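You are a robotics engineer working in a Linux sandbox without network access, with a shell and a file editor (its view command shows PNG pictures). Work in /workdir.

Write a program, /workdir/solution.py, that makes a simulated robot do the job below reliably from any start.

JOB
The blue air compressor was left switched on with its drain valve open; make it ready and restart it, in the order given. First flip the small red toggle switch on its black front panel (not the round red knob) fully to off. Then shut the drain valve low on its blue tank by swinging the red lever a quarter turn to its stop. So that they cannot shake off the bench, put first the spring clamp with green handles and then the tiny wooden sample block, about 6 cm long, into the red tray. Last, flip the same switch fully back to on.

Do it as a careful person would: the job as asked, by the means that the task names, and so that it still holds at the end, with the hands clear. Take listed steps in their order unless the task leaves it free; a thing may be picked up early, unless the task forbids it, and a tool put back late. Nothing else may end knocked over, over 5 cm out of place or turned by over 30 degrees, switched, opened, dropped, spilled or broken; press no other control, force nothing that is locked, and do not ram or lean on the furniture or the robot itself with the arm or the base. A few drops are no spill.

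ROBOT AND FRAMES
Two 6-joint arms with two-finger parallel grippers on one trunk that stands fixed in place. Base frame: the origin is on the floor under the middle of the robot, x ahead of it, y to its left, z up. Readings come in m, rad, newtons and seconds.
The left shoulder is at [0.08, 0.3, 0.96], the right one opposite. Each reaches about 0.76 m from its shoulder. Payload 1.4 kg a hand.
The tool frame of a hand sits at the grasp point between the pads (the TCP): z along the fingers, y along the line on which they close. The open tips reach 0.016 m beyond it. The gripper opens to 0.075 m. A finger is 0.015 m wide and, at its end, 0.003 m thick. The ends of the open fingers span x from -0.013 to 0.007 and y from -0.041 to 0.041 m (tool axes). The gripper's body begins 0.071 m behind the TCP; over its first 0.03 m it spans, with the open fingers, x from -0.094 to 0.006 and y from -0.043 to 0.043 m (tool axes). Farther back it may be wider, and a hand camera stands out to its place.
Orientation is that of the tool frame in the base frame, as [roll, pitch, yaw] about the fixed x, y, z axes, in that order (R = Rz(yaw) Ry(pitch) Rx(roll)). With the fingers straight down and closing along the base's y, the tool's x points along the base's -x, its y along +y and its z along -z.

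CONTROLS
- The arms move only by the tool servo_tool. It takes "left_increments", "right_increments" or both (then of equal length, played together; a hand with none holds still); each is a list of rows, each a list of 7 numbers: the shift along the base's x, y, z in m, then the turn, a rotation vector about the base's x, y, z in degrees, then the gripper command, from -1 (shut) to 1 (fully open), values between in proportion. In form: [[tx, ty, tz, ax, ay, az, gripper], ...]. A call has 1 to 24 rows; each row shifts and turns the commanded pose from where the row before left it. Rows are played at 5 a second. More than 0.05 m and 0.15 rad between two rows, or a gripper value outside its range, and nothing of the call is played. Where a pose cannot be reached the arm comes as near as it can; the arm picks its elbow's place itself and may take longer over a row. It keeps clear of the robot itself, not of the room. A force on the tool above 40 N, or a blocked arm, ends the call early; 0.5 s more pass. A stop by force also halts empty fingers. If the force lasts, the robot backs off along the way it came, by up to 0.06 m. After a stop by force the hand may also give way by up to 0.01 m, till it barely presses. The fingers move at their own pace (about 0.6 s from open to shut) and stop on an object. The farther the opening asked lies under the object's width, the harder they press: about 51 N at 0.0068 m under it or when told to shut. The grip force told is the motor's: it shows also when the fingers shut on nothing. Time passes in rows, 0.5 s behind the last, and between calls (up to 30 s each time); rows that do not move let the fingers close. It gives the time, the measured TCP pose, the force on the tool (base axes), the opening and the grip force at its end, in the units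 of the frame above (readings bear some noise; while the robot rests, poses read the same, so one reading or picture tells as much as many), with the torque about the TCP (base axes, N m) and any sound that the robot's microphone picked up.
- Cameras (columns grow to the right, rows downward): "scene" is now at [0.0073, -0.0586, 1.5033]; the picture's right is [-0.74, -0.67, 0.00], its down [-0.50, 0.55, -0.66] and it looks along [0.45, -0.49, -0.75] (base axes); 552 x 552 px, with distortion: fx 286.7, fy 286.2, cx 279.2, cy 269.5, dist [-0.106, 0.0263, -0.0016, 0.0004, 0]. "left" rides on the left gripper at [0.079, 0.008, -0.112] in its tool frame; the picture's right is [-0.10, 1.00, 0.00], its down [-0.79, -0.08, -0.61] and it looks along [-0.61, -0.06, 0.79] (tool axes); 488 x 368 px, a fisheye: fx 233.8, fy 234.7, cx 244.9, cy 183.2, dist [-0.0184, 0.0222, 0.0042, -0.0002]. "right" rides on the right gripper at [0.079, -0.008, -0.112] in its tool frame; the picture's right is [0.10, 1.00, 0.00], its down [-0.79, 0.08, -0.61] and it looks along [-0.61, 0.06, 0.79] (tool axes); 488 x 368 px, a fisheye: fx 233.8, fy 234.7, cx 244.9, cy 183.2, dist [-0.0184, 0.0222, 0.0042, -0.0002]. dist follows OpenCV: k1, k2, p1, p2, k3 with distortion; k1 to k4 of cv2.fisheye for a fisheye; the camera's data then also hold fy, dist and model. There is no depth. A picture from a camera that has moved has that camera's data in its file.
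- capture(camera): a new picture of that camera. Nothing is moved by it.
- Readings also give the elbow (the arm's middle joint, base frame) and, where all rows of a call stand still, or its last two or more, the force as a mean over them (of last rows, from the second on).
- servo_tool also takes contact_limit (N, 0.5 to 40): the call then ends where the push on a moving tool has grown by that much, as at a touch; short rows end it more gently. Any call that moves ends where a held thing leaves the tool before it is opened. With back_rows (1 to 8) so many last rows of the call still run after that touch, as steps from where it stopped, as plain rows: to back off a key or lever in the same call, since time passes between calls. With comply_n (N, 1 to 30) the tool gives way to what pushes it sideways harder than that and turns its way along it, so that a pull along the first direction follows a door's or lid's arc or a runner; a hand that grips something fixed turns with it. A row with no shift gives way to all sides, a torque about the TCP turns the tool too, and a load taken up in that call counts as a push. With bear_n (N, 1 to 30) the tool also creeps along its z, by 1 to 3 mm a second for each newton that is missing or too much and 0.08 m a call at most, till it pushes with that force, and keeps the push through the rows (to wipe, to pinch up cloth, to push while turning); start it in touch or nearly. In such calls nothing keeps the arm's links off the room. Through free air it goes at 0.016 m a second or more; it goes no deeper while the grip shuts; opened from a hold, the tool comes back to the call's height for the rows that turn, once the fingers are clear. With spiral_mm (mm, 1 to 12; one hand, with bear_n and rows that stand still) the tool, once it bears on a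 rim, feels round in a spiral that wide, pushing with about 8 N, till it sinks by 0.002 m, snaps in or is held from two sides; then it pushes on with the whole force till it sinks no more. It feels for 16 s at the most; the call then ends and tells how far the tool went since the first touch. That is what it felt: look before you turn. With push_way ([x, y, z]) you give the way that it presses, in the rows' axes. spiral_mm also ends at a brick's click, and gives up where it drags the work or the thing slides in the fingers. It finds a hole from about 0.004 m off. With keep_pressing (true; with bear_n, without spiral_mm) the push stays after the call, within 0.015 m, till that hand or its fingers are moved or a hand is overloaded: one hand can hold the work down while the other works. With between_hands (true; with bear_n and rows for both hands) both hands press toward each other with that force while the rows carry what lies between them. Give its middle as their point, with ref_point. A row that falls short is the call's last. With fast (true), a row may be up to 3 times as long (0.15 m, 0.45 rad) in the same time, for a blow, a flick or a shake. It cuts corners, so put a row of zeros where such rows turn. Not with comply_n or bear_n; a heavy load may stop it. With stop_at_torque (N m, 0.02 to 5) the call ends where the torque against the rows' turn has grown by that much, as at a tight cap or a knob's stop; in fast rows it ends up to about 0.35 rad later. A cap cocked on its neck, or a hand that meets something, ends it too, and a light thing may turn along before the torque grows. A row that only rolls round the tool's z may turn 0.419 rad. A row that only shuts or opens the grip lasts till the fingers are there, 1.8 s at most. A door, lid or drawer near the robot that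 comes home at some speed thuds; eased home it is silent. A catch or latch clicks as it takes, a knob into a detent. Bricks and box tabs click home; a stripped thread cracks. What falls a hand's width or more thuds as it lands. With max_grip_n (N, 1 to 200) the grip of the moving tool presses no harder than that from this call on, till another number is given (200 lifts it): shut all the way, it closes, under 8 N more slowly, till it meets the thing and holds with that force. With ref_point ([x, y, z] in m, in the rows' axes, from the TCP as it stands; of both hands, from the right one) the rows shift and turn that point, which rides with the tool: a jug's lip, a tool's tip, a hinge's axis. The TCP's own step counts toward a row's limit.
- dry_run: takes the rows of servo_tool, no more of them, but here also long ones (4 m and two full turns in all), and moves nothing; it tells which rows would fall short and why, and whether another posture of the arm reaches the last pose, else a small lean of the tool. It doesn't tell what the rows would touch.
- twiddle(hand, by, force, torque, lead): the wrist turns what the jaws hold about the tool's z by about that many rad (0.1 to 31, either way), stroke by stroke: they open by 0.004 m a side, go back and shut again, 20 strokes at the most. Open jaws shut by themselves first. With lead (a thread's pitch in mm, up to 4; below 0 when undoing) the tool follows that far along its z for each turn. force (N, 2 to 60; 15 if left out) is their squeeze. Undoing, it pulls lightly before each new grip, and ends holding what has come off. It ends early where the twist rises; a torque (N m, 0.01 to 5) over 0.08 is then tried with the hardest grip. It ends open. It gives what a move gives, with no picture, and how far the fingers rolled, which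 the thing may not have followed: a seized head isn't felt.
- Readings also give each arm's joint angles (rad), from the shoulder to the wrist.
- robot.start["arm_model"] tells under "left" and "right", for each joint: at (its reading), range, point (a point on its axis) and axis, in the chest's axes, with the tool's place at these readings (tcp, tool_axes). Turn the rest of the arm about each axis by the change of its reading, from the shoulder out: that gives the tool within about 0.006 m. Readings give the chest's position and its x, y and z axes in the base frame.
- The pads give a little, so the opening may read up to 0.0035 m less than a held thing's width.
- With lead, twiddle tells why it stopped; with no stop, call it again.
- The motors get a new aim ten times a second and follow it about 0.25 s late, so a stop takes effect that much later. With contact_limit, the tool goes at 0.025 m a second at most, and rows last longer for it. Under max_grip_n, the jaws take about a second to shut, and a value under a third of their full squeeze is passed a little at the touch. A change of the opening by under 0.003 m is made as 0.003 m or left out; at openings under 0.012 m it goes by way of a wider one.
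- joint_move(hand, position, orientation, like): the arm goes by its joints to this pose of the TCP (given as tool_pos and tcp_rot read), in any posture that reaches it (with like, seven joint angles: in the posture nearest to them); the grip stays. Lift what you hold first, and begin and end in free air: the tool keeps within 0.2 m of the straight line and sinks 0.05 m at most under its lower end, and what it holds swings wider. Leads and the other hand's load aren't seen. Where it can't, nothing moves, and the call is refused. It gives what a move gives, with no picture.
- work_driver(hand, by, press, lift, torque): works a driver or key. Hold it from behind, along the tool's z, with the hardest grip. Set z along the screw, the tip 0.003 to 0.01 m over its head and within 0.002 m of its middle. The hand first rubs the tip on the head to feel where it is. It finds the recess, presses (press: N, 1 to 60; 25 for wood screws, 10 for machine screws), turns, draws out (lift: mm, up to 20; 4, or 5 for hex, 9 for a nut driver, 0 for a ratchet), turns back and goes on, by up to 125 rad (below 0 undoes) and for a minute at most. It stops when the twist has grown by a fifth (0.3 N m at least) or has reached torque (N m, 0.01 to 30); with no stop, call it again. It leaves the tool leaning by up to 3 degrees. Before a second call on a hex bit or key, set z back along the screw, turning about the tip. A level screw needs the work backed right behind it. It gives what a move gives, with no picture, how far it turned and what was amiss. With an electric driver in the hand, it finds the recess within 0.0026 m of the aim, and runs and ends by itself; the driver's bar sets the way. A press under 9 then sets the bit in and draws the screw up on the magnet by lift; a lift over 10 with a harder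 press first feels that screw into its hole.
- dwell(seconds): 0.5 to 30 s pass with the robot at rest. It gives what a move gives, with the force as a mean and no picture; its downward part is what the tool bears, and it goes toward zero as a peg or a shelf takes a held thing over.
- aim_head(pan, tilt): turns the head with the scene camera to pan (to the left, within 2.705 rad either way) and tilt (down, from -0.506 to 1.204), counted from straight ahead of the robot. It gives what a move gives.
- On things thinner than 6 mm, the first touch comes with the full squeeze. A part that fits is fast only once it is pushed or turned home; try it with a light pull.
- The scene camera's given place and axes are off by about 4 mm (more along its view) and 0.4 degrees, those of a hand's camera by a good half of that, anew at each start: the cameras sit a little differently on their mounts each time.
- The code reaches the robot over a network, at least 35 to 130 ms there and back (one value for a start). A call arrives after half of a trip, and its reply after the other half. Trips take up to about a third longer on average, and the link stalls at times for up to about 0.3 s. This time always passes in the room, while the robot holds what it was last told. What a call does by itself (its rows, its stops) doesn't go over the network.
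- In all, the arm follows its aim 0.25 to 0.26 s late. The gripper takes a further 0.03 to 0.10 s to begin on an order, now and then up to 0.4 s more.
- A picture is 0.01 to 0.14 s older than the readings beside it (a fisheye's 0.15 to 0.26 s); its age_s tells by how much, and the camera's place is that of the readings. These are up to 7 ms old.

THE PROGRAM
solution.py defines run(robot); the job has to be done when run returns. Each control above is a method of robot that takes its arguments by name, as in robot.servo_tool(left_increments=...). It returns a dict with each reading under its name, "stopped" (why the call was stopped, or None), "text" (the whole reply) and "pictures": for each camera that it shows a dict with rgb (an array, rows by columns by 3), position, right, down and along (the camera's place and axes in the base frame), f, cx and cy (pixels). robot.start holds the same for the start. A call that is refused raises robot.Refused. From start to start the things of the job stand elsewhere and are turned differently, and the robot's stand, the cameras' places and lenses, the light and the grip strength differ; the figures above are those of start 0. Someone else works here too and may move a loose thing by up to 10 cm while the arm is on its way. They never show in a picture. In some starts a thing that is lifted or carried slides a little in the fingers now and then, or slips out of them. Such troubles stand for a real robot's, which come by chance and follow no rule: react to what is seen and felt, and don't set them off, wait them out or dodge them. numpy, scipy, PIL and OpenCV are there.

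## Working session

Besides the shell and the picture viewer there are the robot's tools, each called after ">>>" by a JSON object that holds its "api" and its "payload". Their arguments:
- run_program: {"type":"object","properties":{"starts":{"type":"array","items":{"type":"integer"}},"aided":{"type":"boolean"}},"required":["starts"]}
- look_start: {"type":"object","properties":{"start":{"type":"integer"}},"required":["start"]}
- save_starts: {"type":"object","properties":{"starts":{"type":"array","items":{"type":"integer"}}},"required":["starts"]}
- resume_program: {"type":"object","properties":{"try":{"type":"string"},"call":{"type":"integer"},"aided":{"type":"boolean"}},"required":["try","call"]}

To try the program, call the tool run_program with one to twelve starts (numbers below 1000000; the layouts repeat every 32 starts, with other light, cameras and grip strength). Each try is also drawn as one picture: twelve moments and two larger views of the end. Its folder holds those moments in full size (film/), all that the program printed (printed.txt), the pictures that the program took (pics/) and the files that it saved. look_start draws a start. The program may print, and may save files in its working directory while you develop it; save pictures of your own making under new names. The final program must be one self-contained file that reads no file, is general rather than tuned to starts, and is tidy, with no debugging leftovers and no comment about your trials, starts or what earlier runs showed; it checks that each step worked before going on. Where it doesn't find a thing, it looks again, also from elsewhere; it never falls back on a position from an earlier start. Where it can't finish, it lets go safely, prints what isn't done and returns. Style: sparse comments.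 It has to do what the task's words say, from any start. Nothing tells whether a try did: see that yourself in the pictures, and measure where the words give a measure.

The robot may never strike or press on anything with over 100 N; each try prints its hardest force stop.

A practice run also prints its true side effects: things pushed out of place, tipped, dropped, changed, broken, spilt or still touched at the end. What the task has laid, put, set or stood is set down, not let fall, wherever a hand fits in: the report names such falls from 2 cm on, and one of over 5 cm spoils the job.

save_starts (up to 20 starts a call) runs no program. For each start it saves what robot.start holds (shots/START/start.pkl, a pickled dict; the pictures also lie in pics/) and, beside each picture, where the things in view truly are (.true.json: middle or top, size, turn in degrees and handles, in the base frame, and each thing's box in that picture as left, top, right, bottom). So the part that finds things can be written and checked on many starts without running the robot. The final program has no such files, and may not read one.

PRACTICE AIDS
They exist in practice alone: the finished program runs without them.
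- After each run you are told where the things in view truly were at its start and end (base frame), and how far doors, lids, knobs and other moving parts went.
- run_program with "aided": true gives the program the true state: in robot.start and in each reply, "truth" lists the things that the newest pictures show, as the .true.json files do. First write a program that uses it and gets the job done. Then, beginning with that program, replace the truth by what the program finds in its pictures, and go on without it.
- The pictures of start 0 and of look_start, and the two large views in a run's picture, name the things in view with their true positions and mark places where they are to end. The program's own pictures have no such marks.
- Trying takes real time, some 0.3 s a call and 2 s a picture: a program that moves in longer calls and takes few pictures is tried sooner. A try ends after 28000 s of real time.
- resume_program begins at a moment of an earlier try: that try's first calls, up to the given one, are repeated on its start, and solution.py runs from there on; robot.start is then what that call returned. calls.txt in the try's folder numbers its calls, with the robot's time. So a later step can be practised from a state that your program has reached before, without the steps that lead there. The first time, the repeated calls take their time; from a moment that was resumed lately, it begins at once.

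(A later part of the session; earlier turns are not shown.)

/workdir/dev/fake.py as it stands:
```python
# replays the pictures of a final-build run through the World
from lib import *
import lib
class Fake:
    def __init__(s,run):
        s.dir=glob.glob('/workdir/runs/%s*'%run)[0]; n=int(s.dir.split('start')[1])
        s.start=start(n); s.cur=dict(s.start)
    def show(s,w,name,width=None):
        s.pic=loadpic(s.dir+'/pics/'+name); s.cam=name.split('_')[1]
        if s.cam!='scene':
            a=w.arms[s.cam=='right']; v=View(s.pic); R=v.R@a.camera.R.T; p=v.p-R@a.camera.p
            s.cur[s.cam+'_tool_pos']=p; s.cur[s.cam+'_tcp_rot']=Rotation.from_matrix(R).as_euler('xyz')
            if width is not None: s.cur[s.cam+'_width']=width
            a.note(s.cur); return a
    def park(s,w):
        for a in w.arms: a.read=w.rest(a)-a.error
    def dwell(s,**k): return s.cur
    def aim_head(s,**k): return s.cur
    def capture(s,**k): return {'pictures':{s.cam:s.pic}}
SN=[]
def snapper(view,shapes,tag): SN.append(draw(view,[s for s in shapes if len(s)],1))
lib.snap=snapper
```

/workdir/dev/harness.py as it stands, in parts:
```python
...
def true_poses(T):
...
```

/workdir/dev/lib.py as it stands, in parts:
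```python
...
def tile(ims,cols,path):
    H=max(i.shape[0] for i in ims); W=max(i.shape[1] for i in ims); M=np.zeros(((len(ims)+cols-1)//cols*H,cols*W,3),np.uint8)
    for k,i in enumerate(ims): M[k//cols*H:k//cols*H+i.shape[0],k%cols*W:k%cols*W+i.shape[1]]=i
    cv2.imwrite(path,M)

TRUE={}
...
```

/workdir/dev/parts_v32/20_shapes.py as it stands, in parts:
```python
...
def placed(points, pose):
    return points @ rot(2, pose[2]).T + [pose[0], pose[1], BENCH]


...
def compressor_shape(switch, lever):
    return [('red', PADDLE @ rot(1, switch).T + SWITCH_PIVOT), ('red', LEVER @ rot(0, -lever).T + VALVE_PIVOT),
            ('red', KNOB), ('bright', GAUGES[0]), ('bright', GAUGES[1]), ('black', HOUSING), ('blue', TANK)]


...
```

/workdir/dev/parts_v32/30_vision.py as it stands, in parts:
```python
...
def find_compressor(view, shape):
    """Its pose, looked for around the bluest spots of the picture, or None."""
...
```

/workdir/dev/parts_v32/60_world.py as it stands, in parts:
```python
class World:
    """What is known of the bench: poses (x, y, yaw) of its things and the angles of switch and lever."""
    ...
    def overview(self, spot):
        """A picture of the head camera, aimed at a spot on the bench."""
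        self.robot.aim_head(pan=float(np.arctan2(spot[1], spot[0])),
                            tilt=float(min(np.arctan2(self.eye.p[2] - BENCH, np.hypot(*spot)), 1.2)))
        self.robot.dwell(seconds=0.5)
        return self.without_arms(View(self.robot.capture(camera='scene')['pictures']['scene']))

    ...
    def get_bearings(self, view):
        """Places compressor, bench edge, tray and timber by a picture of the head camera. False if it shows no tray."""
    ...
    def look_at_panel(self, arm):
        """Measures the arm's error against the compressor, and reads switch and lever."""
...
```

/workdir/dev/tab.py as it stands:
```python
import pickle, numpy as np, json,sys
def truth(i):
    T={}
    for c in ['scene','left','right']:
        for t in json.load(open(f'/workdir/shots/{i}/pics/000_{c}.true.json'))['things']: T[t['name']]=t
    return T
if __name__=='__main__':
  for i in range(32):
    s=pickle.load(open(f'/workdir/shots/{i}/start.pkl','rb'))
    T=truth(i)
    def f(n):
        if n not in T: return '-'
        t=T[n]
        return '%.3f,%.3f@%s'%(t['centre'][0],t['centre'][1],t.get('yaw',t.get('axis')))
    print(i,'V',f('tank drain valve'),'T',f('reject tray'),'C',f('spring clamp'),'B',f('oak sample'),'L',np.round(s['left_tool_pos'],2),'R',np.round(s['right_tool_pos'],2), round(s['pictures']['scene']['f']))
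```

View /tmp/m1.png

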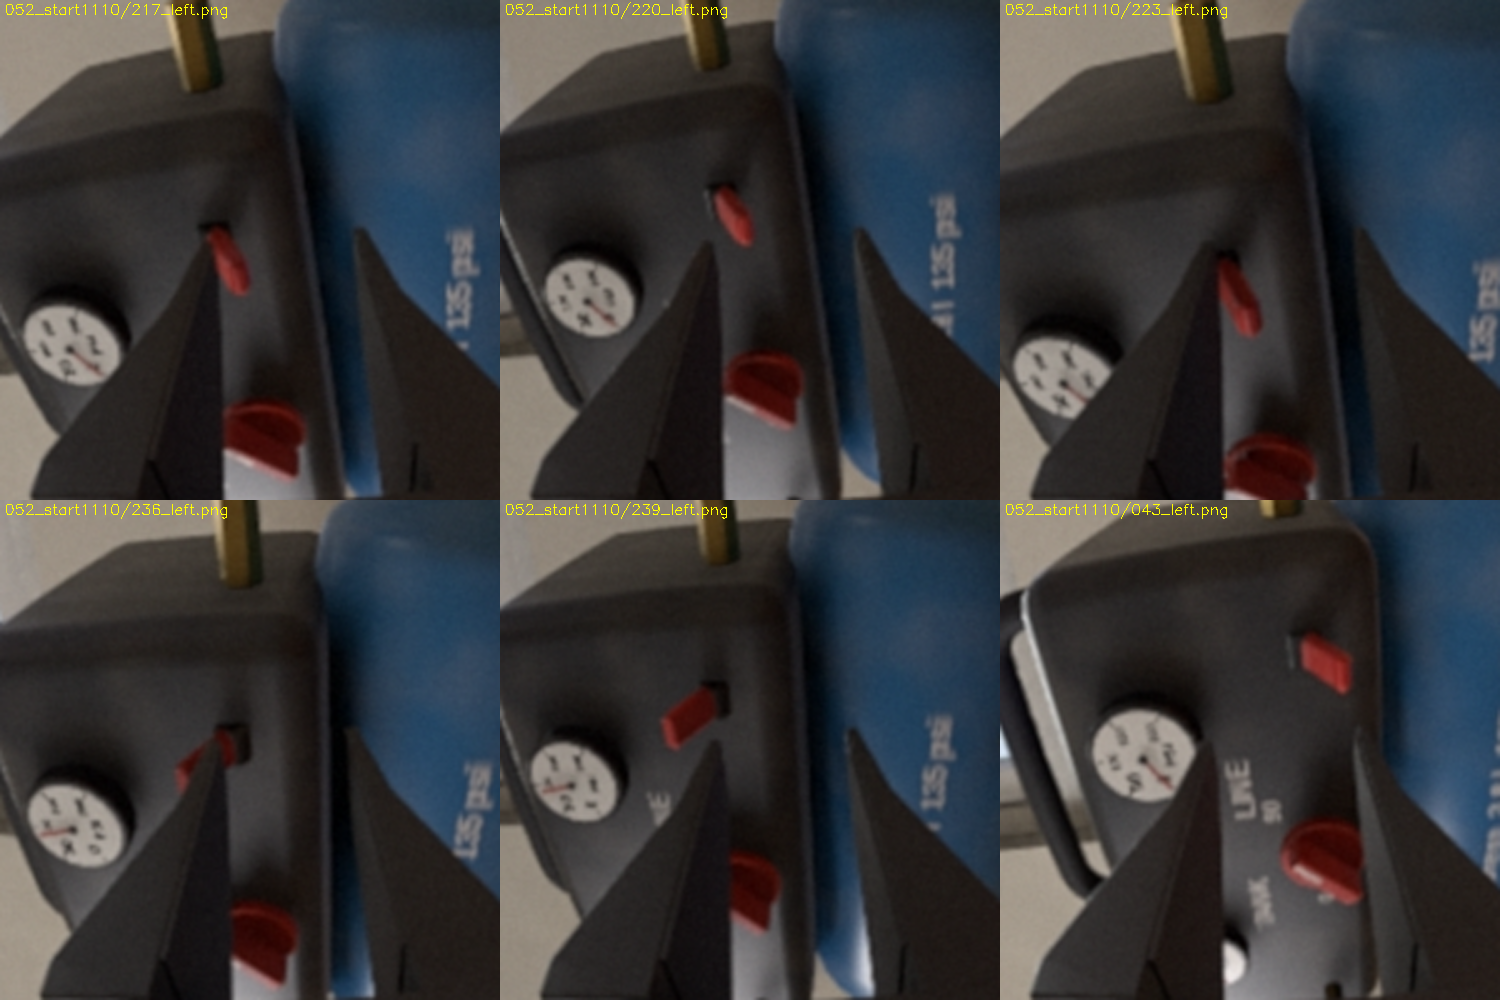

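```bash
cd /workdir
cat dev/parts/30_vision*; cat dev/parts/20_shapes*; cat dev/lib.py
```

```text
# Vision: shapes are laid over a picture and moved until their outlines sit on colour edges.

class View:
    """A picture with its camera. `hidden` marks the pixels that cannot show the bench."""

    def __init__(self, picture):
        self.rgb = picture['rgb']
        self.p = np.array(picture['position'], float)
        self.R = Rotation.from_matrix(np.array([picture[k] for k in ('right', 'down', 'along')]).T).as_matrix()
        self.f, self.c = np.array([picture['f'], picture['fy']]), np.array([picture['cx'], picture['cy']])
        self.k, self.fisheye = np.array(picture['dist'], float), picture['model'] == 'fisheye'
        self.hidden = np.zeros(self.rgb.shape[:2], np.uint8)
        self.maps = colour_maps(self.rgb)
        if self.fisheye:
            v, u = np.indices(self.hidden.shape)
            radius = np.hypot(u - self.c[0], v - self.c[1]).astype(int)
            lit = np.bincount(radius.ravel(), self.rgb.max(2).ravel()) / np.maximum(np.bincount(radius.ravel()), 1)
            self.hidden[radius > np.nonzero(lit > 25)[0].max(initial=0) - 10] = 1

    def project(self, points):
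        Q, k = (points - self.p) @ self.R, self.k
        if self.fisheye:
            r = np.hypot(Q[..., 0], Q[..., 1]) + 1e-12
            t = np.minimum(np.arctan2(r, Q[..., 2]), 1.7)
            return Q[..., :2] * (t * np.polyval([*k[::-1], 1], t * t) / r)[..., None] * self.f + self.c
        x, y = np.moveaxis(Q[..., :2] / np.maximum(Q[..., 2:], 1e-3), -1, 0)
        r2 = np.minimum(x * x + y * y, 4.0)
        g = 1 + r2 * (k[0] + r2 * (k[1] + r2 * k[4]))
        return np.stack([x * g + 2 * k[2] * x * y + k[3] * (r2 + 2 * x * x),
                         y * g + k[2] * (r2 + 2 * y * y) + 2 * k[3] * x * y], -1) * self.f + self.c

    def moved(self, p, R):
        view = copy.copy(self)
        view.p, view.R = p, R
        return view

    def cover(self, mask, points, margin):
        uv = np.clip(self.project(points), -3000, 3000).astype(np.int32)
        hull = cv2.convexHull(uv)
        cv2.fillConvexPoly(mask, hull, 1)
        cv2.polylines(mask, [hull], True, 1, 2 * margin + 1)

    def without(self, parts, margin):
        """The same view with these convex parts hidden."""
        view = copy.copy(self)
        view.hidden = self.hidden.copy()
        for corners in parts:
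            view.cover(view.hidden, corners, margin)
        return view

    def onto_level(self, points, z):
        ray = points - self.p
        return (self.p + ray * ((z - self.p[2]) / np.minimum(ray[..., 2], -1e-6))[..., None])[..., :2]


def colour_maps(rgb):
    """Channels scaled so that a step of 1 is a clear edge of the thing they are named for."""
    r, g, b = np.moveaxis(cv2.GaussianBlur(rgb.astype(np.float32), (0, 0), 0.7), -1, 0)
    total = r + g + b + 30
    light = np.log(total)
    return {'red': np.clip(np.minimum(r - 2 * g + b, r - b) / total, 0, None) / 0.11,
            'rosy': np.clip((r - g) / (np.ptp([r, g, b], axis=0) + 40), 0, None) / 0.22,
            'green': np.clip(np.minimum(g - r, g - b) / total + 0.06, 0, None) / 0.06,
            'blue': np.clip(np.minimum(b - r, 2 * (g - r)) / total + 0.04, 0, None) / 0.12,
            'bright': light / 0.5, 'shade': -light / 0.2, 'dark': -np.log(r + 15) / 0.25,
            'pale': np.log((b + 10) / (r + 10) ** 0.7) / 0.1, 'glare': (b > 240).astype(np.float32),
            'brown': np.log((r + 10) / (g + 10)) / 0.05, 'black': -np.log(np.maximum(r, b) + 15) / 0.3}


def sample(image, uv, outside=0.0):
    flat = uv.reshape(-1, uv.shape[-2], 2).astype(np.float32)
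    return cv2.remap(image, flat[..., 0], flat[..., 1], cv2.INTER_LINEAR, borderValue=outside).reshape(uv.shape[:-1])


def inside(polygon, points):
    edge = np.roll(polygon, -1, 0) - polygon
    rel = points[:, None] - polygon
    return (edge[:, 0] * rel[..., 1] - edge[:, 1] * rel[..., 0] > 0).all(1)


def facing(rays, down):
    """Axes (right, down, along) of a pinhole camera that looks into the middle of these rays."""
    along = (rays / np.linalg.norm(rays, axis=1, keepdims=True)).sum(0)
    right = np.cross(down, along)
    axes = np.stack([right, np.cross(along, right), along], -1)
    return axes / np.linalg.norm(axes, axis=0)


def flattened(rays, axes):
    rays = rays @ axes
    return rays[:, :2] / np.maximum(rays[:, 2:], 1e-3)


class Outline:
    """Points along the silhouettes of a shape's parts, each a mix of two corners."""

    def __init__(self, view, shape, step):
        corners = np.vstack([c for _, c in shape])
        rays, uv = corners - view.p, view.project(corners)
        pieces, fronts, first = [], [], 0
        for part, (channel, own) in enumerate(shape):
            axes = facing(own - view.p, view.R[:, 1])
            a = first + cv2.convexHull(flattened(own - view.p, axes).astype(np.float32), returnPoints=False)[:, 0]
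            b, first = np.roll(a, -1), first + len(own)
            ends = np.r_[0, np.cumsum(np.linalg.norm(uv[a] - uv[b], axis=1) + 1e-6)]
            n = int(np.clip(ends[-1] / step, 12, 120))
            at = (np.arange(n) + 0.5) * ends[-1] / n
            k = np.searchsorted(ends, at) - 1
            t = (at - ends[k]) / np.diff(ends)[k]
            points = rays[a[k]] + t[:, None] * (rays[b[k]] - rays[a[k]])
            points += 0.02 * (points - rays[a].mean(0)) * (1 if channel != 'shade' else -1)
            keep = np.full(n, channel is not None)
            for front, its_axes in fronts:
                keep &= ~inside(front, flattened(points, its_axes))
            fronts.append((flattened(rays[a], axes), axes))
            pieces.append((np.full(n, part)[keep], a[k][keep], b[k][keep], t[keep]))
        self.part, self.a, self.b, self.t = map(np.concatenate, zip(*pieces))
        self.channels = [channel for channel, _ in shape]

    def points(self, shape, ahead=0.0):
        corners = np.vstack([c for _, c in shape])
        return corners[self.a] + (self.t + ahead)[:, None] * (corners[self.b] - corners[self.a])

    def drawn(self, shape, project):
        """Places and outward normals."""
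        uv = project(self.points(shape))
        d = project(self.points(shape, 0.01)) - uv
        return uv, np.stack([d[:, 1], -d[:, 0]], -1) / (np.linalg.norm(d, axis=1, keepdims=True) + 1e-12)

    def read(self, maps, uv):
        """Each point's own channel at uv (points, n, 2)."""
        values = np.zeros(uv.shape[:-1], np.float32)
        for part in np.unique(self.part):
            values[self.part == part] = sample(maps[self.channels[part]], uv[self.part == part])
        return values

    def contrast(self, maps, hidden, uv, normal, gap):
        """How clear the edge is (-1 to 1) and whether it is in sight, at uv (points, n, 2)."""
        inner, outer = uv - gap * normal[:, None], uv + gap * normal[:, None]
        seen = sample(hidden.astype(np.float32), uv, 1.0) < 0.01
        return np.clip(self.read(maps, inner) - self.read(maps, outer), -1, 1) * seen, seen


def at_pose(shape, pose):
    return [(channel, placed(corners, pose)) for channel, corners in shape]


def blurred(maps, shape, sigma):
    return {c: cv2.GaussianBlur(maps[c], (0, 0), sigma) for c, _ in shape if c}


def grid(reach, step):
    line = np.arange(-int(reach / step), int(reach / step) + 1) * step
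    return np.stack(np.meshgrid(line, line), -1).reshape(-1, 2).astype(float)


def match(view, shape):
    """Per part: the mean clearness of its outline in sight, and the share of the outline that is in sight."""
    outline = Outline(view, shape, 3)
    uv, normal = outline.drawn(shape, view.project)
    value, seen = outline.contrast(view.maps, view.hidden, uv[:, None], normal, 2.0)
    total, count, sight = (np.bincount(outline.part, w, len(shape)) for w in (value[:, 0], None, seen[:, 0]))
    return total / np.maximum(sight, 1), sight / np.maximum(count, 1)


def likeness(view, shape, least_sight, in_glare=0.0):
    """How well a shape fits all round: half its outline's mean clearness, half that of the worst stretch."""
    outline = Outline(view, shape, 1.5)
    uv, normal = outline.drawn(shape, view.project)
    slack = 0.0012 * view.f[0] / np.linalg.norm(shape[0][1].mean(0) - view.p)
    probes = uv[:, None] + np.linspace(-slack, slack, 5)[:, None] * normal[:, None]
    value, seen = outline.contrast(view.maps, view.hidden, probes, normal, 2.0)
    seen = seen.all(1)
    if seen.mean() < least_sight:
        return 0.0
    value = np.where(sample(view.maps['glare'], uv - 2 * normal) > 0.5, np.maximum(value.max(1), in_glare), value.max(1))[seen]
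    window = np.ones(len(value) * len(shape) // 7 + 1)
    return (value.mean() + np.convolve(np.tile(value, 2), window / len(window), 'valid').min()) / 2


def refine(model, x, mean, sigma, reaches=(7, 5, 3, 2)):
    """Fits x to the edges nearby; model(x) gives (view, shape), and x has a prior (mean, sigma)."""
    x, mean, sigma = (np.array(v, float) for v in (x, mean, sigma))
    for reach in reaches:
        view, shape = model(x)
        outline = Outline(view, shape, 3)
        uv, normal = outline.drawn(shape, view.project)
        along = np.arange(-reach, reach + 0.1, 0.5)
        probes = uv[:, None] + along[:, None] * normal[:, None]
        drop = outline.read(view.maps, probes - normal[:, None]) - outline.read(view.maps, probes + normal[:, None])
        best = np.clip((drop * np.exp(-0.5 * (along / reach) ** 2)).argmax(1), 1, len(along) - 2)
        before, peak, after = (drop[np.arange(len(uv)), best + i] for i in (-1, 0, 1))
        offset = along[best] + np.clip(0.25 * (before - after) / np.minimum(before - 2 * peak + after, -1e-6), -0.5, 0.5)
        weight = np.clip(peak / 0.5 - 0.3, 0, 1) * (sample(view.hidden.astype(np.float32), probes, 1.0).max(1) < 0.01)
        J = np.zeros((len(uv), len(x)))
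        for i, nudge in enumerate(np.eye(len(x)) * 1e-4):
            moved_view, moved = model(x + nudge)
            J[:, i] = ((moved_view.project(outline.points(moved)) - uv) * normal).sum(1) / 1e-4
        step = np.zeros(len(x))
        for scale in (reach, reach / 2, reach / 3, reach / 3):
            w = weight * 0.2 / (1 + ((offset - J @ step) / scale) ** 2) ** 2
            step = np.linalg.solve(J.T @ (w[:, None] * J) + np.diag(sigma ** -2), J.T @ (w * offset) + (mean - x) / sigma ** 2)
        x = x + step
    return x


def search(view, shape, centre, reach, yaws, cell=0.09, pixel=0.003, keep=3):
    """Likely poses (x, y, yaw) of a shape on the bench within `reach` of `centre`, best first."""
    corners = np.vstack([c for _, c in shape])
    level = BENCH + corners[:, 2].mean()
    n = int((reach + cell + 2 * np.abs(corners[:, :2]).max()) / pixel)
    floor = grid(n, 1) * pixel + centre
    source = view.project(np.c_[floor, np.full(len(floor), level)]).reshape(2 * n + 1, -1, 2)
    maps = blurred({c: sample(view.maps[c], source) for c, _ in shape if c}, shape, 0.8)
    hidden = sample(view.hidden.astype(np.float32), source, 1.0)
    tiles = 2 * int(np.ceil(reach / (2 * cell) - 0.5)) + 1
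    shifts, found = grid(reach / tiles / pixel + 0.5, 1), []
    for middle in centre + grid(tiles // 2, 1) * 2 * reach / tiles:
        for yaw in yaws:
            posed = at_pose(shape, (*middle, yaw))
            outline = Outline(view, posed, 0.008 * view.f[0] / np.linalg.norm(np.r_[middle, level] - view.p))
            uv, normal = outline.drawn(posed, lambda P: (view.onto_level(P, level) - centre) / pixel + n)
            value, seen = outline.contrast(maps, hidden, uv[:, None] + shifts, -normal, 1.3)
            score = value.sum(0) / np.maximum(seen.sum(0), 0.8 * len(uv))
            found.append((score.max(), (*(middle + shifts[score.argmax()] * pixel), yaw)))
    poses = []
    for _, pose in sorted(found, reverse=True):
        if len(poses) < keep and all(np.hypot(pose[0] - p[0], pose[1] - p[1]) > 0.02 or
                                     abs(wrap(pose[2] - p[2])) > 0.6 for p in poses):
            poses.append(np.array(pose))
    return poses


def align(views, error, doubt, shape):
    """The joint error with which a shape of known place roughly covers its image; views(error) gives the View."""
    view, shifts, best = views(error), grid(54, 3), (-np.inf,)
    maps = blurred(view.maps, shape, 2.0)
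    for roll, ahead in itertools.product((-4 * DEG, 0, 4 * DEG), (-0.015, 0, 0.015)):
        trial = view.moved(view.p + ahead * view.R[:, 2], view.R @ rot(2, roll))
        outline = Outline(trial, shape, 5)
        uv, normal = outline.drawn(shape, trial.project)
        value = outline.contrast(maps, view.hidden, uv[:, None] + shifts, normal, 3.0)[0]
        k = value.mean(0).argmax()
        if value[:, k].mean() > best[0]:
            clear = value[:, k] > 0.3
            best = value[:, k].mean(), outline.points(shape)[clear], uv[clear] + shifts[k]
    _, points, uv = best
    return least_squares(lambda x: np.r_[0.1 * (views(x).project(points) - uv).ravel(), (x - error) / doubt],
                         error, x_scale=0.01).x


def redness(view, shape, part):
    """Sum over a part's image of how far it is red rather than not."""
    mask = np.zeros_like(view.hidden)
    view.cover(mask, shape[part][1], 0)
    return (np.minimum(view.maps['red'][(mask > 0) & (view.hidden == 0)], 1) - 0.5).sum()


def woody(view, corners, brightness, most_red, cast):
    """Whether what these corners enclose is mostly of the colour of wood, and so bright against the picture."""
    mask = np.zeros_like(view.hidden)
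    view.cover(mask, (3 * corners + corners.mean(0)) / 4, 0)
    face = (mask > 0) & (view.hidden == 0)
    r, g, b = view.rgb[face].T.astype(float)
    bright = r + g + b > brightness * np.percentile(view.rgb[::4, ::4].sum(2)[view.hidden[::4, ::4] == 0], 75)
    warm = (g < (1.09 + cast) * r) & ((b < (0.95 + cast) * r) | (r > 250))
    return (bright & warm & (view.maps['red'][face] < most_red)).sum() > 0.7 * face.sum() + 4


def rating(view, thing, pose, floor=0.0, trusted=False):
    shape = [(channel, corners + floor * UP) for channel, corners in at_pose(thing.shape, pose)]
    if thing.name != 'block':
        return likeness(view, shape, 0.25 if thing is TRAY and view.fisheye else 0.55)
    (_, top), (_, body) = shape
    cast = 0.25 * trusted  # a cold light makes wood as grey as metal; that passes only where the block is known to lie
    if not (woody(view, top, 0.6, 0.5, cast) and woody(view, body, 0.2, np.inf, cast)):
        return 0.0
    # Where glare drowns the edges of the top, the shaded sides have to tell.
    return likeness(view, shape[:1], 0.55, 0.8 * match(view, shape)[0][1])


def candidates(view, thing, centre, reach, cell):
    yaws = np.arange(0, thing.period, 10 * DEG)
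    return [pose for n in sorted({thing.known_by, len(thing.shape)})
            for pose in search(view, thing.shape[:n], centre, reach, yaws, cell, thing.pixel, 8 if reach > 0.2 else 5)]


def fitted(view, shape, pose):
    return refine(lambda x: (view, at_pose(shape, x)), pose, pose, (0.05, 0.05, 0.5), (4, 3, 2, 2))


def bench_edge(view, pose):
    """Where the bench ends in front of the compressor, in its frame: at the first long step from light to dark."""
    ahead = np.arange(-0.25, -0.7, -0.004)
    uv = view.project(placed(box(ahead, np.arange(-0.45, 0.45, 0.01), (0,)), pose)).reshape(len(ahead), -1, 2)
    light, seen = sample(view.maps['bright'], uv), sample(view.hidden.astype(np.float32), uv, 1.0) < 0.01
    seen = seen[:-3] & seen[3:]
    drop = (np.clip(light[:-3] - light[3:], -0.25, 0.25) * seen).sum(1) / np.maximum(seen.sum(1), 20)
    return min(ahead[:-3][drop > 0.16][:1], default=-0.7) - 0.015


def find_compressor(view, shape):
    """Its pose, looked for around the bluest spots of the picture, or None."""
    floor = grid(1.2, 0.02)
    blue = cv2.GaussianBlur(np.minimum(view.maps['blue'], 1) * (view.hidden == 0), (0, 0), 5)
    blue = sample(blue, view.project(np.c_[floor, np.full(len(floor), BENCH + TANK_Z)]))
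    for _ in range(4):
        seed = floor[blue.argmax()]
        blue[np.linalg.norm(floor - seed, axis=1) < 0.2] = 0
        yaws = np.arctan2(seed[1], seed[0]) + np.arange(-56, 57, 8) * DEG
        poses = search(view, shape, seed * (1 - 0.08 / max(np.hypot(*seed), 0.1)), 0.13, yaws, 0.05, 0.005, 3)
        for pose in (fitted(view, shape, pose) for pose in poses):
            clear, sight = match(view, at_pose(shape, pose))
            if clear @ sight > 4.3:
                return pose
    return None


# Shapes: lists of (colour channel, corners of a convex part), nearest part first. Heights count from the bench top.

def box(x, y, z):
    return np.array(list(itertools.product(x, y, z)), float)


def prism(outline, heights):
    return np.array([(x, y, z) for x, y in outline for z in heights], float)


def ring(x, y, z, radius, n=20):
    t = np.arange(n) * 2 * np.pi / n
    return np.stack([np.full(n, x), y + radius * np.cos(t), z + radius * np.sin(t)], -1)


def rounded(hx, hy, radius):
    return [(sx * (hx - radius + radius * np.cos(t)), sy * (hy - radius + radius * np.sin(t)))
            for sx in (-1, 1) for sy in (-1, 1) for t in np.linspace(0, np.pi / 2, 4)]


def placed(points, pose):
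    return points @ rot(2, pose[2]).T + [pose[0], pose[1], BENCH]


def shifted(p, R, old, new):
    """A hand pose that keeps its place to a thing which goes from one pose to another."""
    turn = rot(2, new[2] - old[2])
    return apply(turn, p - [*old[:2], 0]) + [*new[:2], 0], turn @ R


# The compressor's frame lies under the middle of its panel, x into it. The switch's angle counts upward,
# the lever's from shut (pointing right) to open (upright).
SWITCH_PIVOT = np.array([0.0, -0.09, 0.178])
VALVE_PIVOT = np.array([-0.0077, -0.06, 0.052])
SWITCH_THROW = 24 * DEG
PADDLE = box((-0.0258, -0.0015), (-0.0066, 0.0066), (-0.0028, 0.0028))
LEVER = box((-0.0034, 0.0034), (-0.044, 0.0055), (-0.0066, 0.0066))
KNOB = np.vstack([ring(0, 0, 0.178, 0.0173), ring(-0.0095, 0, 0.178, 0.0173),
                  box((-0.02,), (0,), (-0.017, 0.017)) @ rot(0, 45 * DEG).T + [0, 0, 0.178]])
GAUGES = [ring(-0.0104, y, 0.2404, 0.02) for y in (-0.06, 0.06)]
HOUSING = np.array([(x, y, z + 0.2153) for x, less in ((0.0048, 0.0045), (0.0093, 0), (0.146, 0))
                    for y, z in rounded(0.1276 - less, 0.0631 - less, 0.012 - less)])
TANK_X, TANK_Z, TANK_R, TANK_HALF, TANK_CAP = 0.08, 0.094, 0.065, 0.118, 0.053
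TANK = np.array([(TANK_X + TANK_R * np.cos(b) * np.cos(a), side * (TANK_HALF + TANK_CAP * np.sin(b)),
                  TANK_Z + TANK_R * np.cos(b) * np.sin(a))
                 for side in (-1, 1) for b in np.linspace(0, 1.45, 7) for a in np.arange(32) * np.pi / 16])


def compressor_shape(switch, lever):
    return [('red', PADDLE @ rot(1, switch).T + SWITCH_PIVOT), ('red', LEVER @ rot(0, -lever).T + VALVE_PIVOT),
            ('red', KNOB), ('bright', GAUGES[0]), ('bright', GAUGES[1]), ('black', HOUSING), ('blue', TANK)]


class Grip(NamedTuple):
    middle: tuple
    heading: float
    width: float
    dislike: float = 0.0
    tilts: tuple = (0.0, -11 * DEG, 11 * DEG)


class Thing(NamedTuple):
    name: str
    shape: list
    known_by: int  # how many of its parts have edges that can be relied on
    period: float  # the turn after which it looks the same
    pixel: float  # how finely it is searched for
    grips: tuple = ()
    tip: tuple = ()  # slope, roll and rise of a thing that leans on another
    upright: tuple = ()  # that thing as it would lie on its own

    def level(self):
        return self.upright or self

    def tipped(self, tip):
        if not len(tip):
            return self
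        shape = [(channel, corners @ tipping(tip).T + tip[2] * UP) for channel, corners in self.level().shape]
        return self._replace(shape=shape, tip=tuple(tip), upright=self.level())

    def corners(self):
        return np.vstack([corners for _, corners in self.shape])


def tipping(tip):
    return rot(1, tip[0]) @ rot(0, tip[1])


TRAY_HALF, TRAY_FLOOR_HALF, TRAY_TOP, TRAY_FLOOR = (0.1244, 0.0893), (0.1188, 0.084), 0.0605, 0.004
TRAY = Thing('tray', [('rosy', np.vstack([prism(rounded(*TRAY_HALF, 0.016), (TRAY_TOP - 0.004, TRAY_TOP)),
                                          prism(rounded(*TRAY_FLOOR_HALF, 0.012), (0.0015,))]))], 1, np.pi, 0.006)
TIMBER = Thing('timber', [('brown', box((-0.08, 0.08), (-0.019, 0.019), (0, 0.089)))], 1, np.pi, 0.005)

# The clamp's frame lies at its pivot, x toward the jaws. It is taken by the head or by one handle, so that it stays shut.
HEAD = prism([(x, s * y) for x, y in ((-0.001, 0.019), (0.037, 0.022), (0.062, 0.008)) for s in (-1, 1)], (0.001, 0.019))
HANDLE = prism([(0, 0.010), (0, 0.020), (-0.086, 0.035), (-0.085, 0.043)], (0.002, 0.018))
CLAMP = Thing('clamp', [('dark', HEAD), ('green', HANDLE), ('green', HANDLE * [1, -1, 1])], 3, 2 * np.pi, 0.004,
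              (Grip((0.013, 0, 0.01), 0.0, 0.041),
               *(Grip((-0.047, s * 0.028, 0.01), -s * 15.5 * DEG, 0.009, 1.5, (0.0,)) for s in (-1, 1))))
CLAMP_ON_EDGE = CLAMP._replace(
    shape=[(channel, corners - [0.002, -0.01, 0]) for channel, corners in CLAMP.tipped((9.8 * DEG, np.pi / 2, 0.028)).shape],
    grips=(Grip((0.016, 0, 0.026), 0.0, 0.019), Grip((-0.035, 0, 0.055), 0.0, 0.016)))


def block(length, width, height):
    """Taken by its ends it needs level jaws, or one pad would hardly get under its top edge."""
    top = box((-length / 2, length / 2), (-width / 2, width / 2), (height,))
    z = max(height - 0.023, 0.01)
    return Thing('block', [('pale', top), ('shade', np.vstack([top, top * [1, 1, 0]]))], 1, np.pi, 0.003,
                 (Grip((0, 0, z), 0.0, width), Grip((0, 0, z), np.pi / 2, length, 0.0, (0.0,)),
                  *(Grip((s * length / 4, 0, z), 0.0, width, 1.0) for s in (-1, 1)),
                  *(Grip((0, s * width / 4, z), np.pi / 2, length, 1.5, (0.0,)) for s in (-1, 1))))


def leaning(slope, roll):
    return CLAMP.tipped((slope * DEG, roll * DEG, -CLAMP.tipped((slope * DEG, roll * DEG, 0)).corners()[:, 2].min()))


# After a fall the clamp may stand on its edge, lean on the tray or lie on its rim, and the block may lie on any face.
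FORMS = {'clamp': [CLAMP, CLAMP_ON_EDGE, leaning(25, 0), leaning(-25, 0), leaning(0, 40), leaning(0, -40),
                   CLAMP.tipped((0, 0, TRAY_TOP))],
         'block': [block(0.059, 0.0295, 0.0175), block(0.059, 0.0175, 0.0295), block(0.0295, 0.0175, 0.059)]}

TIP = np.array([0.0, 0.0, 0.016])


def hand_parts(opening):
    """Convex parts of a hand in its tool frame: two fingers, body, motor, camera, camera bracket."""
    stations = ((0.016, -0.010, 0.003), (-0.005, -0.022, 0.006), (-0.055, -0.08, 0.022), (-0.085, -0.08, 0.022))
    finger = np.vstack([box((back, 0.007), (opening / 2, opening / 2 + thick), (z,)) for z, back, thick in stations])
    return [finger, finger * [1, -1, 1], box((-0.094, 0.006), (-0.045, 0.045), (-0.1, -0.071)),
            box((-0.072, -0.016), (-0.028, 0.028), (-0.18, -0.1)), box((0.074, 0.102), (-0.018, 0.018), (-0.138, -0.11)),
            box((-0.016, 0.074), (-0.008, 0.008), (-0.13, -0.12))]
import glob,sys,os,pickle,json,time
_src=''.join(open(f).read() for f in sorted(glob.glob('/workdir/dev/parts/*.py')))
open('/tmp/_all.py','w').write(_src)
exec(compile(_src,'/tmp/_all.py','exec'))
np.set_printoptions(precision=3,suppress=True,linewidth=170)
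sys.path.insert(0,'/workdir/dev')
from tab import truth
def start(i): return pickle.load(open(f'/workdir/shots/{i}/start.pkl','rb'))
def loadpic(path):
    pic=json.load(open(path+'.json')); pic['rgb']=cv2.imread(path+'.png')[:,:,::-1].copy(); return pic
def trace(*a,level=1):
    if level<=VERB: print(*a)
VERB=1
def true_poses(T):
    if isinstance(T,list): T={t['name']:t for t in T}
    o={}
    if 'tank drain valve' in T:
        v=T['tank drain valve']; yaw=np.arctan2(-v['axis'][1],-v['axis'][0]); o['compressor']=np.r_[np.array(v['pivot'][:2])+rot(2,yaw)[:2,:2]@[0.005,0.06],yaw]
    for k,n in (('tray','reject tray'),('block','oak sample'),('timber','newel block')):
        if n in T: o[k]=np.r_[T[n]['centre'][:2],T[n]['yaw']*DEG]
    if 'spring clamp' in T:
        t=T['spring clamp']; y=t['yaw']*DEG; o['clamp']=np.r_[np.array(t['centre'][:2])-rot(2,y)[:2,:2]@[-0.0129,0.0218],y]
    return o
def draw(view,shapes,sc=2,hid=True):
    im=view.rgb[:,:,::-1].copy()
    if hid: im[view.hidden>0]=(im[view.hidden>0]*0.7+[50,0,50]).astype(np.uint8)
    im=cv2.resize(im,None,fx=sc,fy=sc,interpolation=cv2.INTER_CUBIC)
    for sh in shapes:
        o=Outline(view,sh,3); uv,n=o.drawn(sh,view.project)
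        for p in uv:
            if np.abs(p).max()<2000: cv2.circle(im,tuple(((p+.5)*sc*16-8).astype(int)),10,(0,255,255),-1,cv2.LINE_AA,4)
    return im
def tile(ims,cols,path):
    H=max(i.shape[0] for i in ims); W=max(i.shape[1] for i in ims); M=np.zeros(((len(ims)+cols-1)//cols*H,cols*W,3),np.uint8)
    for k,i in enumerate(ims): M[k//cols*H:k//cols*H+i.shape[0],k%cols*W:k%cols*W+i.shape[1]]=i
    cv2.imwrite(path,M)

TRUE={}
def versus(name,pose):
    if name not in TRUE or pose is None: return ''
    d=pose-TRUE[name]; return 'off %.0f %.0f %.0f'%(d[0]*1000,d[1]*1000,wrap(d[2],2*np.pi if name=='clamp' else np.pi)/DEG)
def snap(*a): pass
def now(n): return None
```

```bash
cd /workdir/dev; cat > t74.py <<'EOF'
from fake import *
r=Fake('052_start1110'); w=World(r); lib.TRUE.update(true_poses(truth(1110))); print(lib.TRUE)
r.park(w); r.show(w,'009_scene'); pose=find_compressor(w.overview(w.centre),compressor_shape(*w.angles))
w.poses['compressor'],w.centre=pose,placed(np.array([-0.26,-0.03,0]),pose)[:2]
r.park(w); r.show(w,'012_scene'); v=w.overview(w.centre); w.get_bearings(v); print(w.poses)
SN.clear()
for f,wd in (('016',.032),('019',.032),('023',.032),('043',.032),('047',.074),('050',.074),('073',.06),('077',.05),('080',.05),('102',.05)):
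    a=r.show(w,f+'_left',wd); print(f,np.round(a.read,2),end=' '); w.look_at_panel(a)
print(w.poses['compressor']); SN.clear()
for f,wd in (('217',.032),('220',.032),('223',.032),('236',.032),('239',.032),('256',.032)):
    a=r.show(w,f+'_left',wd); print(f,np.round(a.read,2),end=' '); w.look_at_panel(a)
tile(SN,3,'/tmp/m4.png')
EOF
python t74.py
```

```text
{'compressor': array([ 0.745,  0.12 , -0.   ]), 'tray': array([ 0.558, -0.095,  1.571]), 'block': array([ 0.411,  0.042, -0.332]), 'timber': array([ 0.53 ,  0.35 , -0.175]), 'clamp': array([0.495, 0.177, 1.222])}
spot tray [1. 0. 0. 0.] off 11 4 -1
spot timber [0. 0. 0. 0.] 
{'compressor': array([0.768, 0.123, 0.019]), 'tray': array([ 0.569, -0.091,  1.56 ])}
016 [-0.46  0.75  1.1  -0.27 -0.49 -1.59] panel left [-9. 11.  8. 47. 72. 66.] dp [ -6. -17. -25.] angles [31.9 90.4] true None None [0.7 0.6 1.  0.1 0.  0.2 0.2] [0.6 1. ]
019 [-0.49  0.67  1.27 -0.32 -0.5  -1.59] panel left [  8.  26. -10.  53. -11.  54.] dp [  5.   6. -27.] angles [19.2 89.7] true None None [1.  1.  1.  0.9 0.  0.5 0.7] [0.7 1. ]
023 [-0.45  0.72  1.16 -0.34 -0.45 -1.65] panel left [  5.  19. -12.  66. -10.  52.] dp [  5.   3. -25.] angles [27.3 90.4] true None None [1.  1.  0.9 1.  0.  0.8 0.6] [1. 1.]
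043 [-0.45  0.62  1.33 -0.41 -0.42 -1.64] panel left [ 8. 18. -7. 66. -9. 49.] dp [  5.   5. -26.] angles [-23.8  87.9] true None None [1.  1.  1.  1.  0.  0.6 0.7] [1. 1.]
047 [-0.31  0.75  1.42 -0.48 -0.09 -1.82] panel left [  7.  12. -10.  76.  -1.  55.] dp [  1.   4. -24.] angles [-24.1  88.2] true None None [1.  1.  0.9 1.  0.9 0.7 0.7] [1. 1.]
050 [-0.31  0.84  1.29 -0.43 -0.12 -1.83] panel left [  6.   6. -10.  88.  -0.  52.] dp [ -0.   4. -23.] angles [-25.8  88.4] true None None [1.  1.  0.9 0.7 0.8 0.8 0.6] [1. 1.]
073 [-0.31  0.74  1.44 -0.49 -0.11 -1.82] panel left [ 5.  5. -6. 88. -3. 50.] dp [ -1.   4. -24.] angles [-22.6  54.8] true None None [1.  1.  0.9 1.  0.9 0.7 0.7] [1. 1.]
077 [-0.3   0.79  1.41 -0.5  -0.01 -1.9 ] panel left [ 5.  6. -3. 78. -5. 54.] dp [ -0.   3. -23.] angles [-23.5  54.4] true None None [1.  1.  0.9 1.  1.  0.7 0.7] [1. 1.]
080 [-0.29  0.88  1.26 -0.44 -0.   -1.91] panel left [ 3.  0. -4. 95. -7. 48.] dp [ -1.   3. -23.] angles [-24.2  54.2] true None None [1.  1.  0.9 0.7 0.8 0.8 0.7] [1. 1.]
102 [-0.29  0.8   1.41 -0.51 -0.01 -1.9 ] panel left [ 3. -1. -2. 94. -7. 51.] dp [ -1.   3. -23.] angles [-23.   -0.5] true None None [1.  1.  0.9 1.  1.  0.6 0.7] [1. 1.]
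[ 0.738  0.131 -0.016]
217 [-0.47  0.81  1.21 -0.55 -0.43 -1.56] panel left [  4.   3.   3.  76. -16.  44.] dp [  3.   4. -24.] angles [-21.    1.7] true None None [1.  1.  1.  1.  0.  0.2 0.6] [0.3 1. ]
220 [-0.49  0.73  1.37 -0.63 -0.47 -1.56] panel left [  4.   8.   8.  61. -17.  47.] dp [  3.   5. -25.] angles [-21.1   0.9] true None None [1.  1.  1.  1.  0.  0.2 0.7] [0.8 1. ]
223 [-0.45  0.88  1.08 -0.5  -0.42 -1.56] panel left [  2.   6.   6.  66. -12.  48.] dp [  2.   3. -26.] angles [-23.4   0.7] true None None [1.  1.  1.  1.  0.  0.2 0.6] [0.3 1. ]
236 [-0.46  0.88  1.19 -0.7  -0.44 -1.61] panel left [  2.   5.   8.  67. -11.  45.] dp [  4.   2. -25.] angles [24.   0.1] true None None [0.9 1.  1.  1.  0.  0.1 0.7] [0.2 1. ]
239 [-0.49  0.8   1.36 -0.77 -0.46 -1.61] panel left [  4.   6.   8.  67. -15.  42.] dp [  4.   4. -26.] angles [22.2  0.8] true None None [1.  1.  1.  1.  0.  0.5 0.8] [0.7 1. ]
256 [-0.46  0.88  1.18 -0.69 -0.44 -1.61] panel left [  3.   4.   8.  68. -10.  42.] dp [  4.   2. -25.] angles [24.   0.2] true None None [0.9 1.  1.  1.  0.  0.1 0.7] [0.2 1. ]
```

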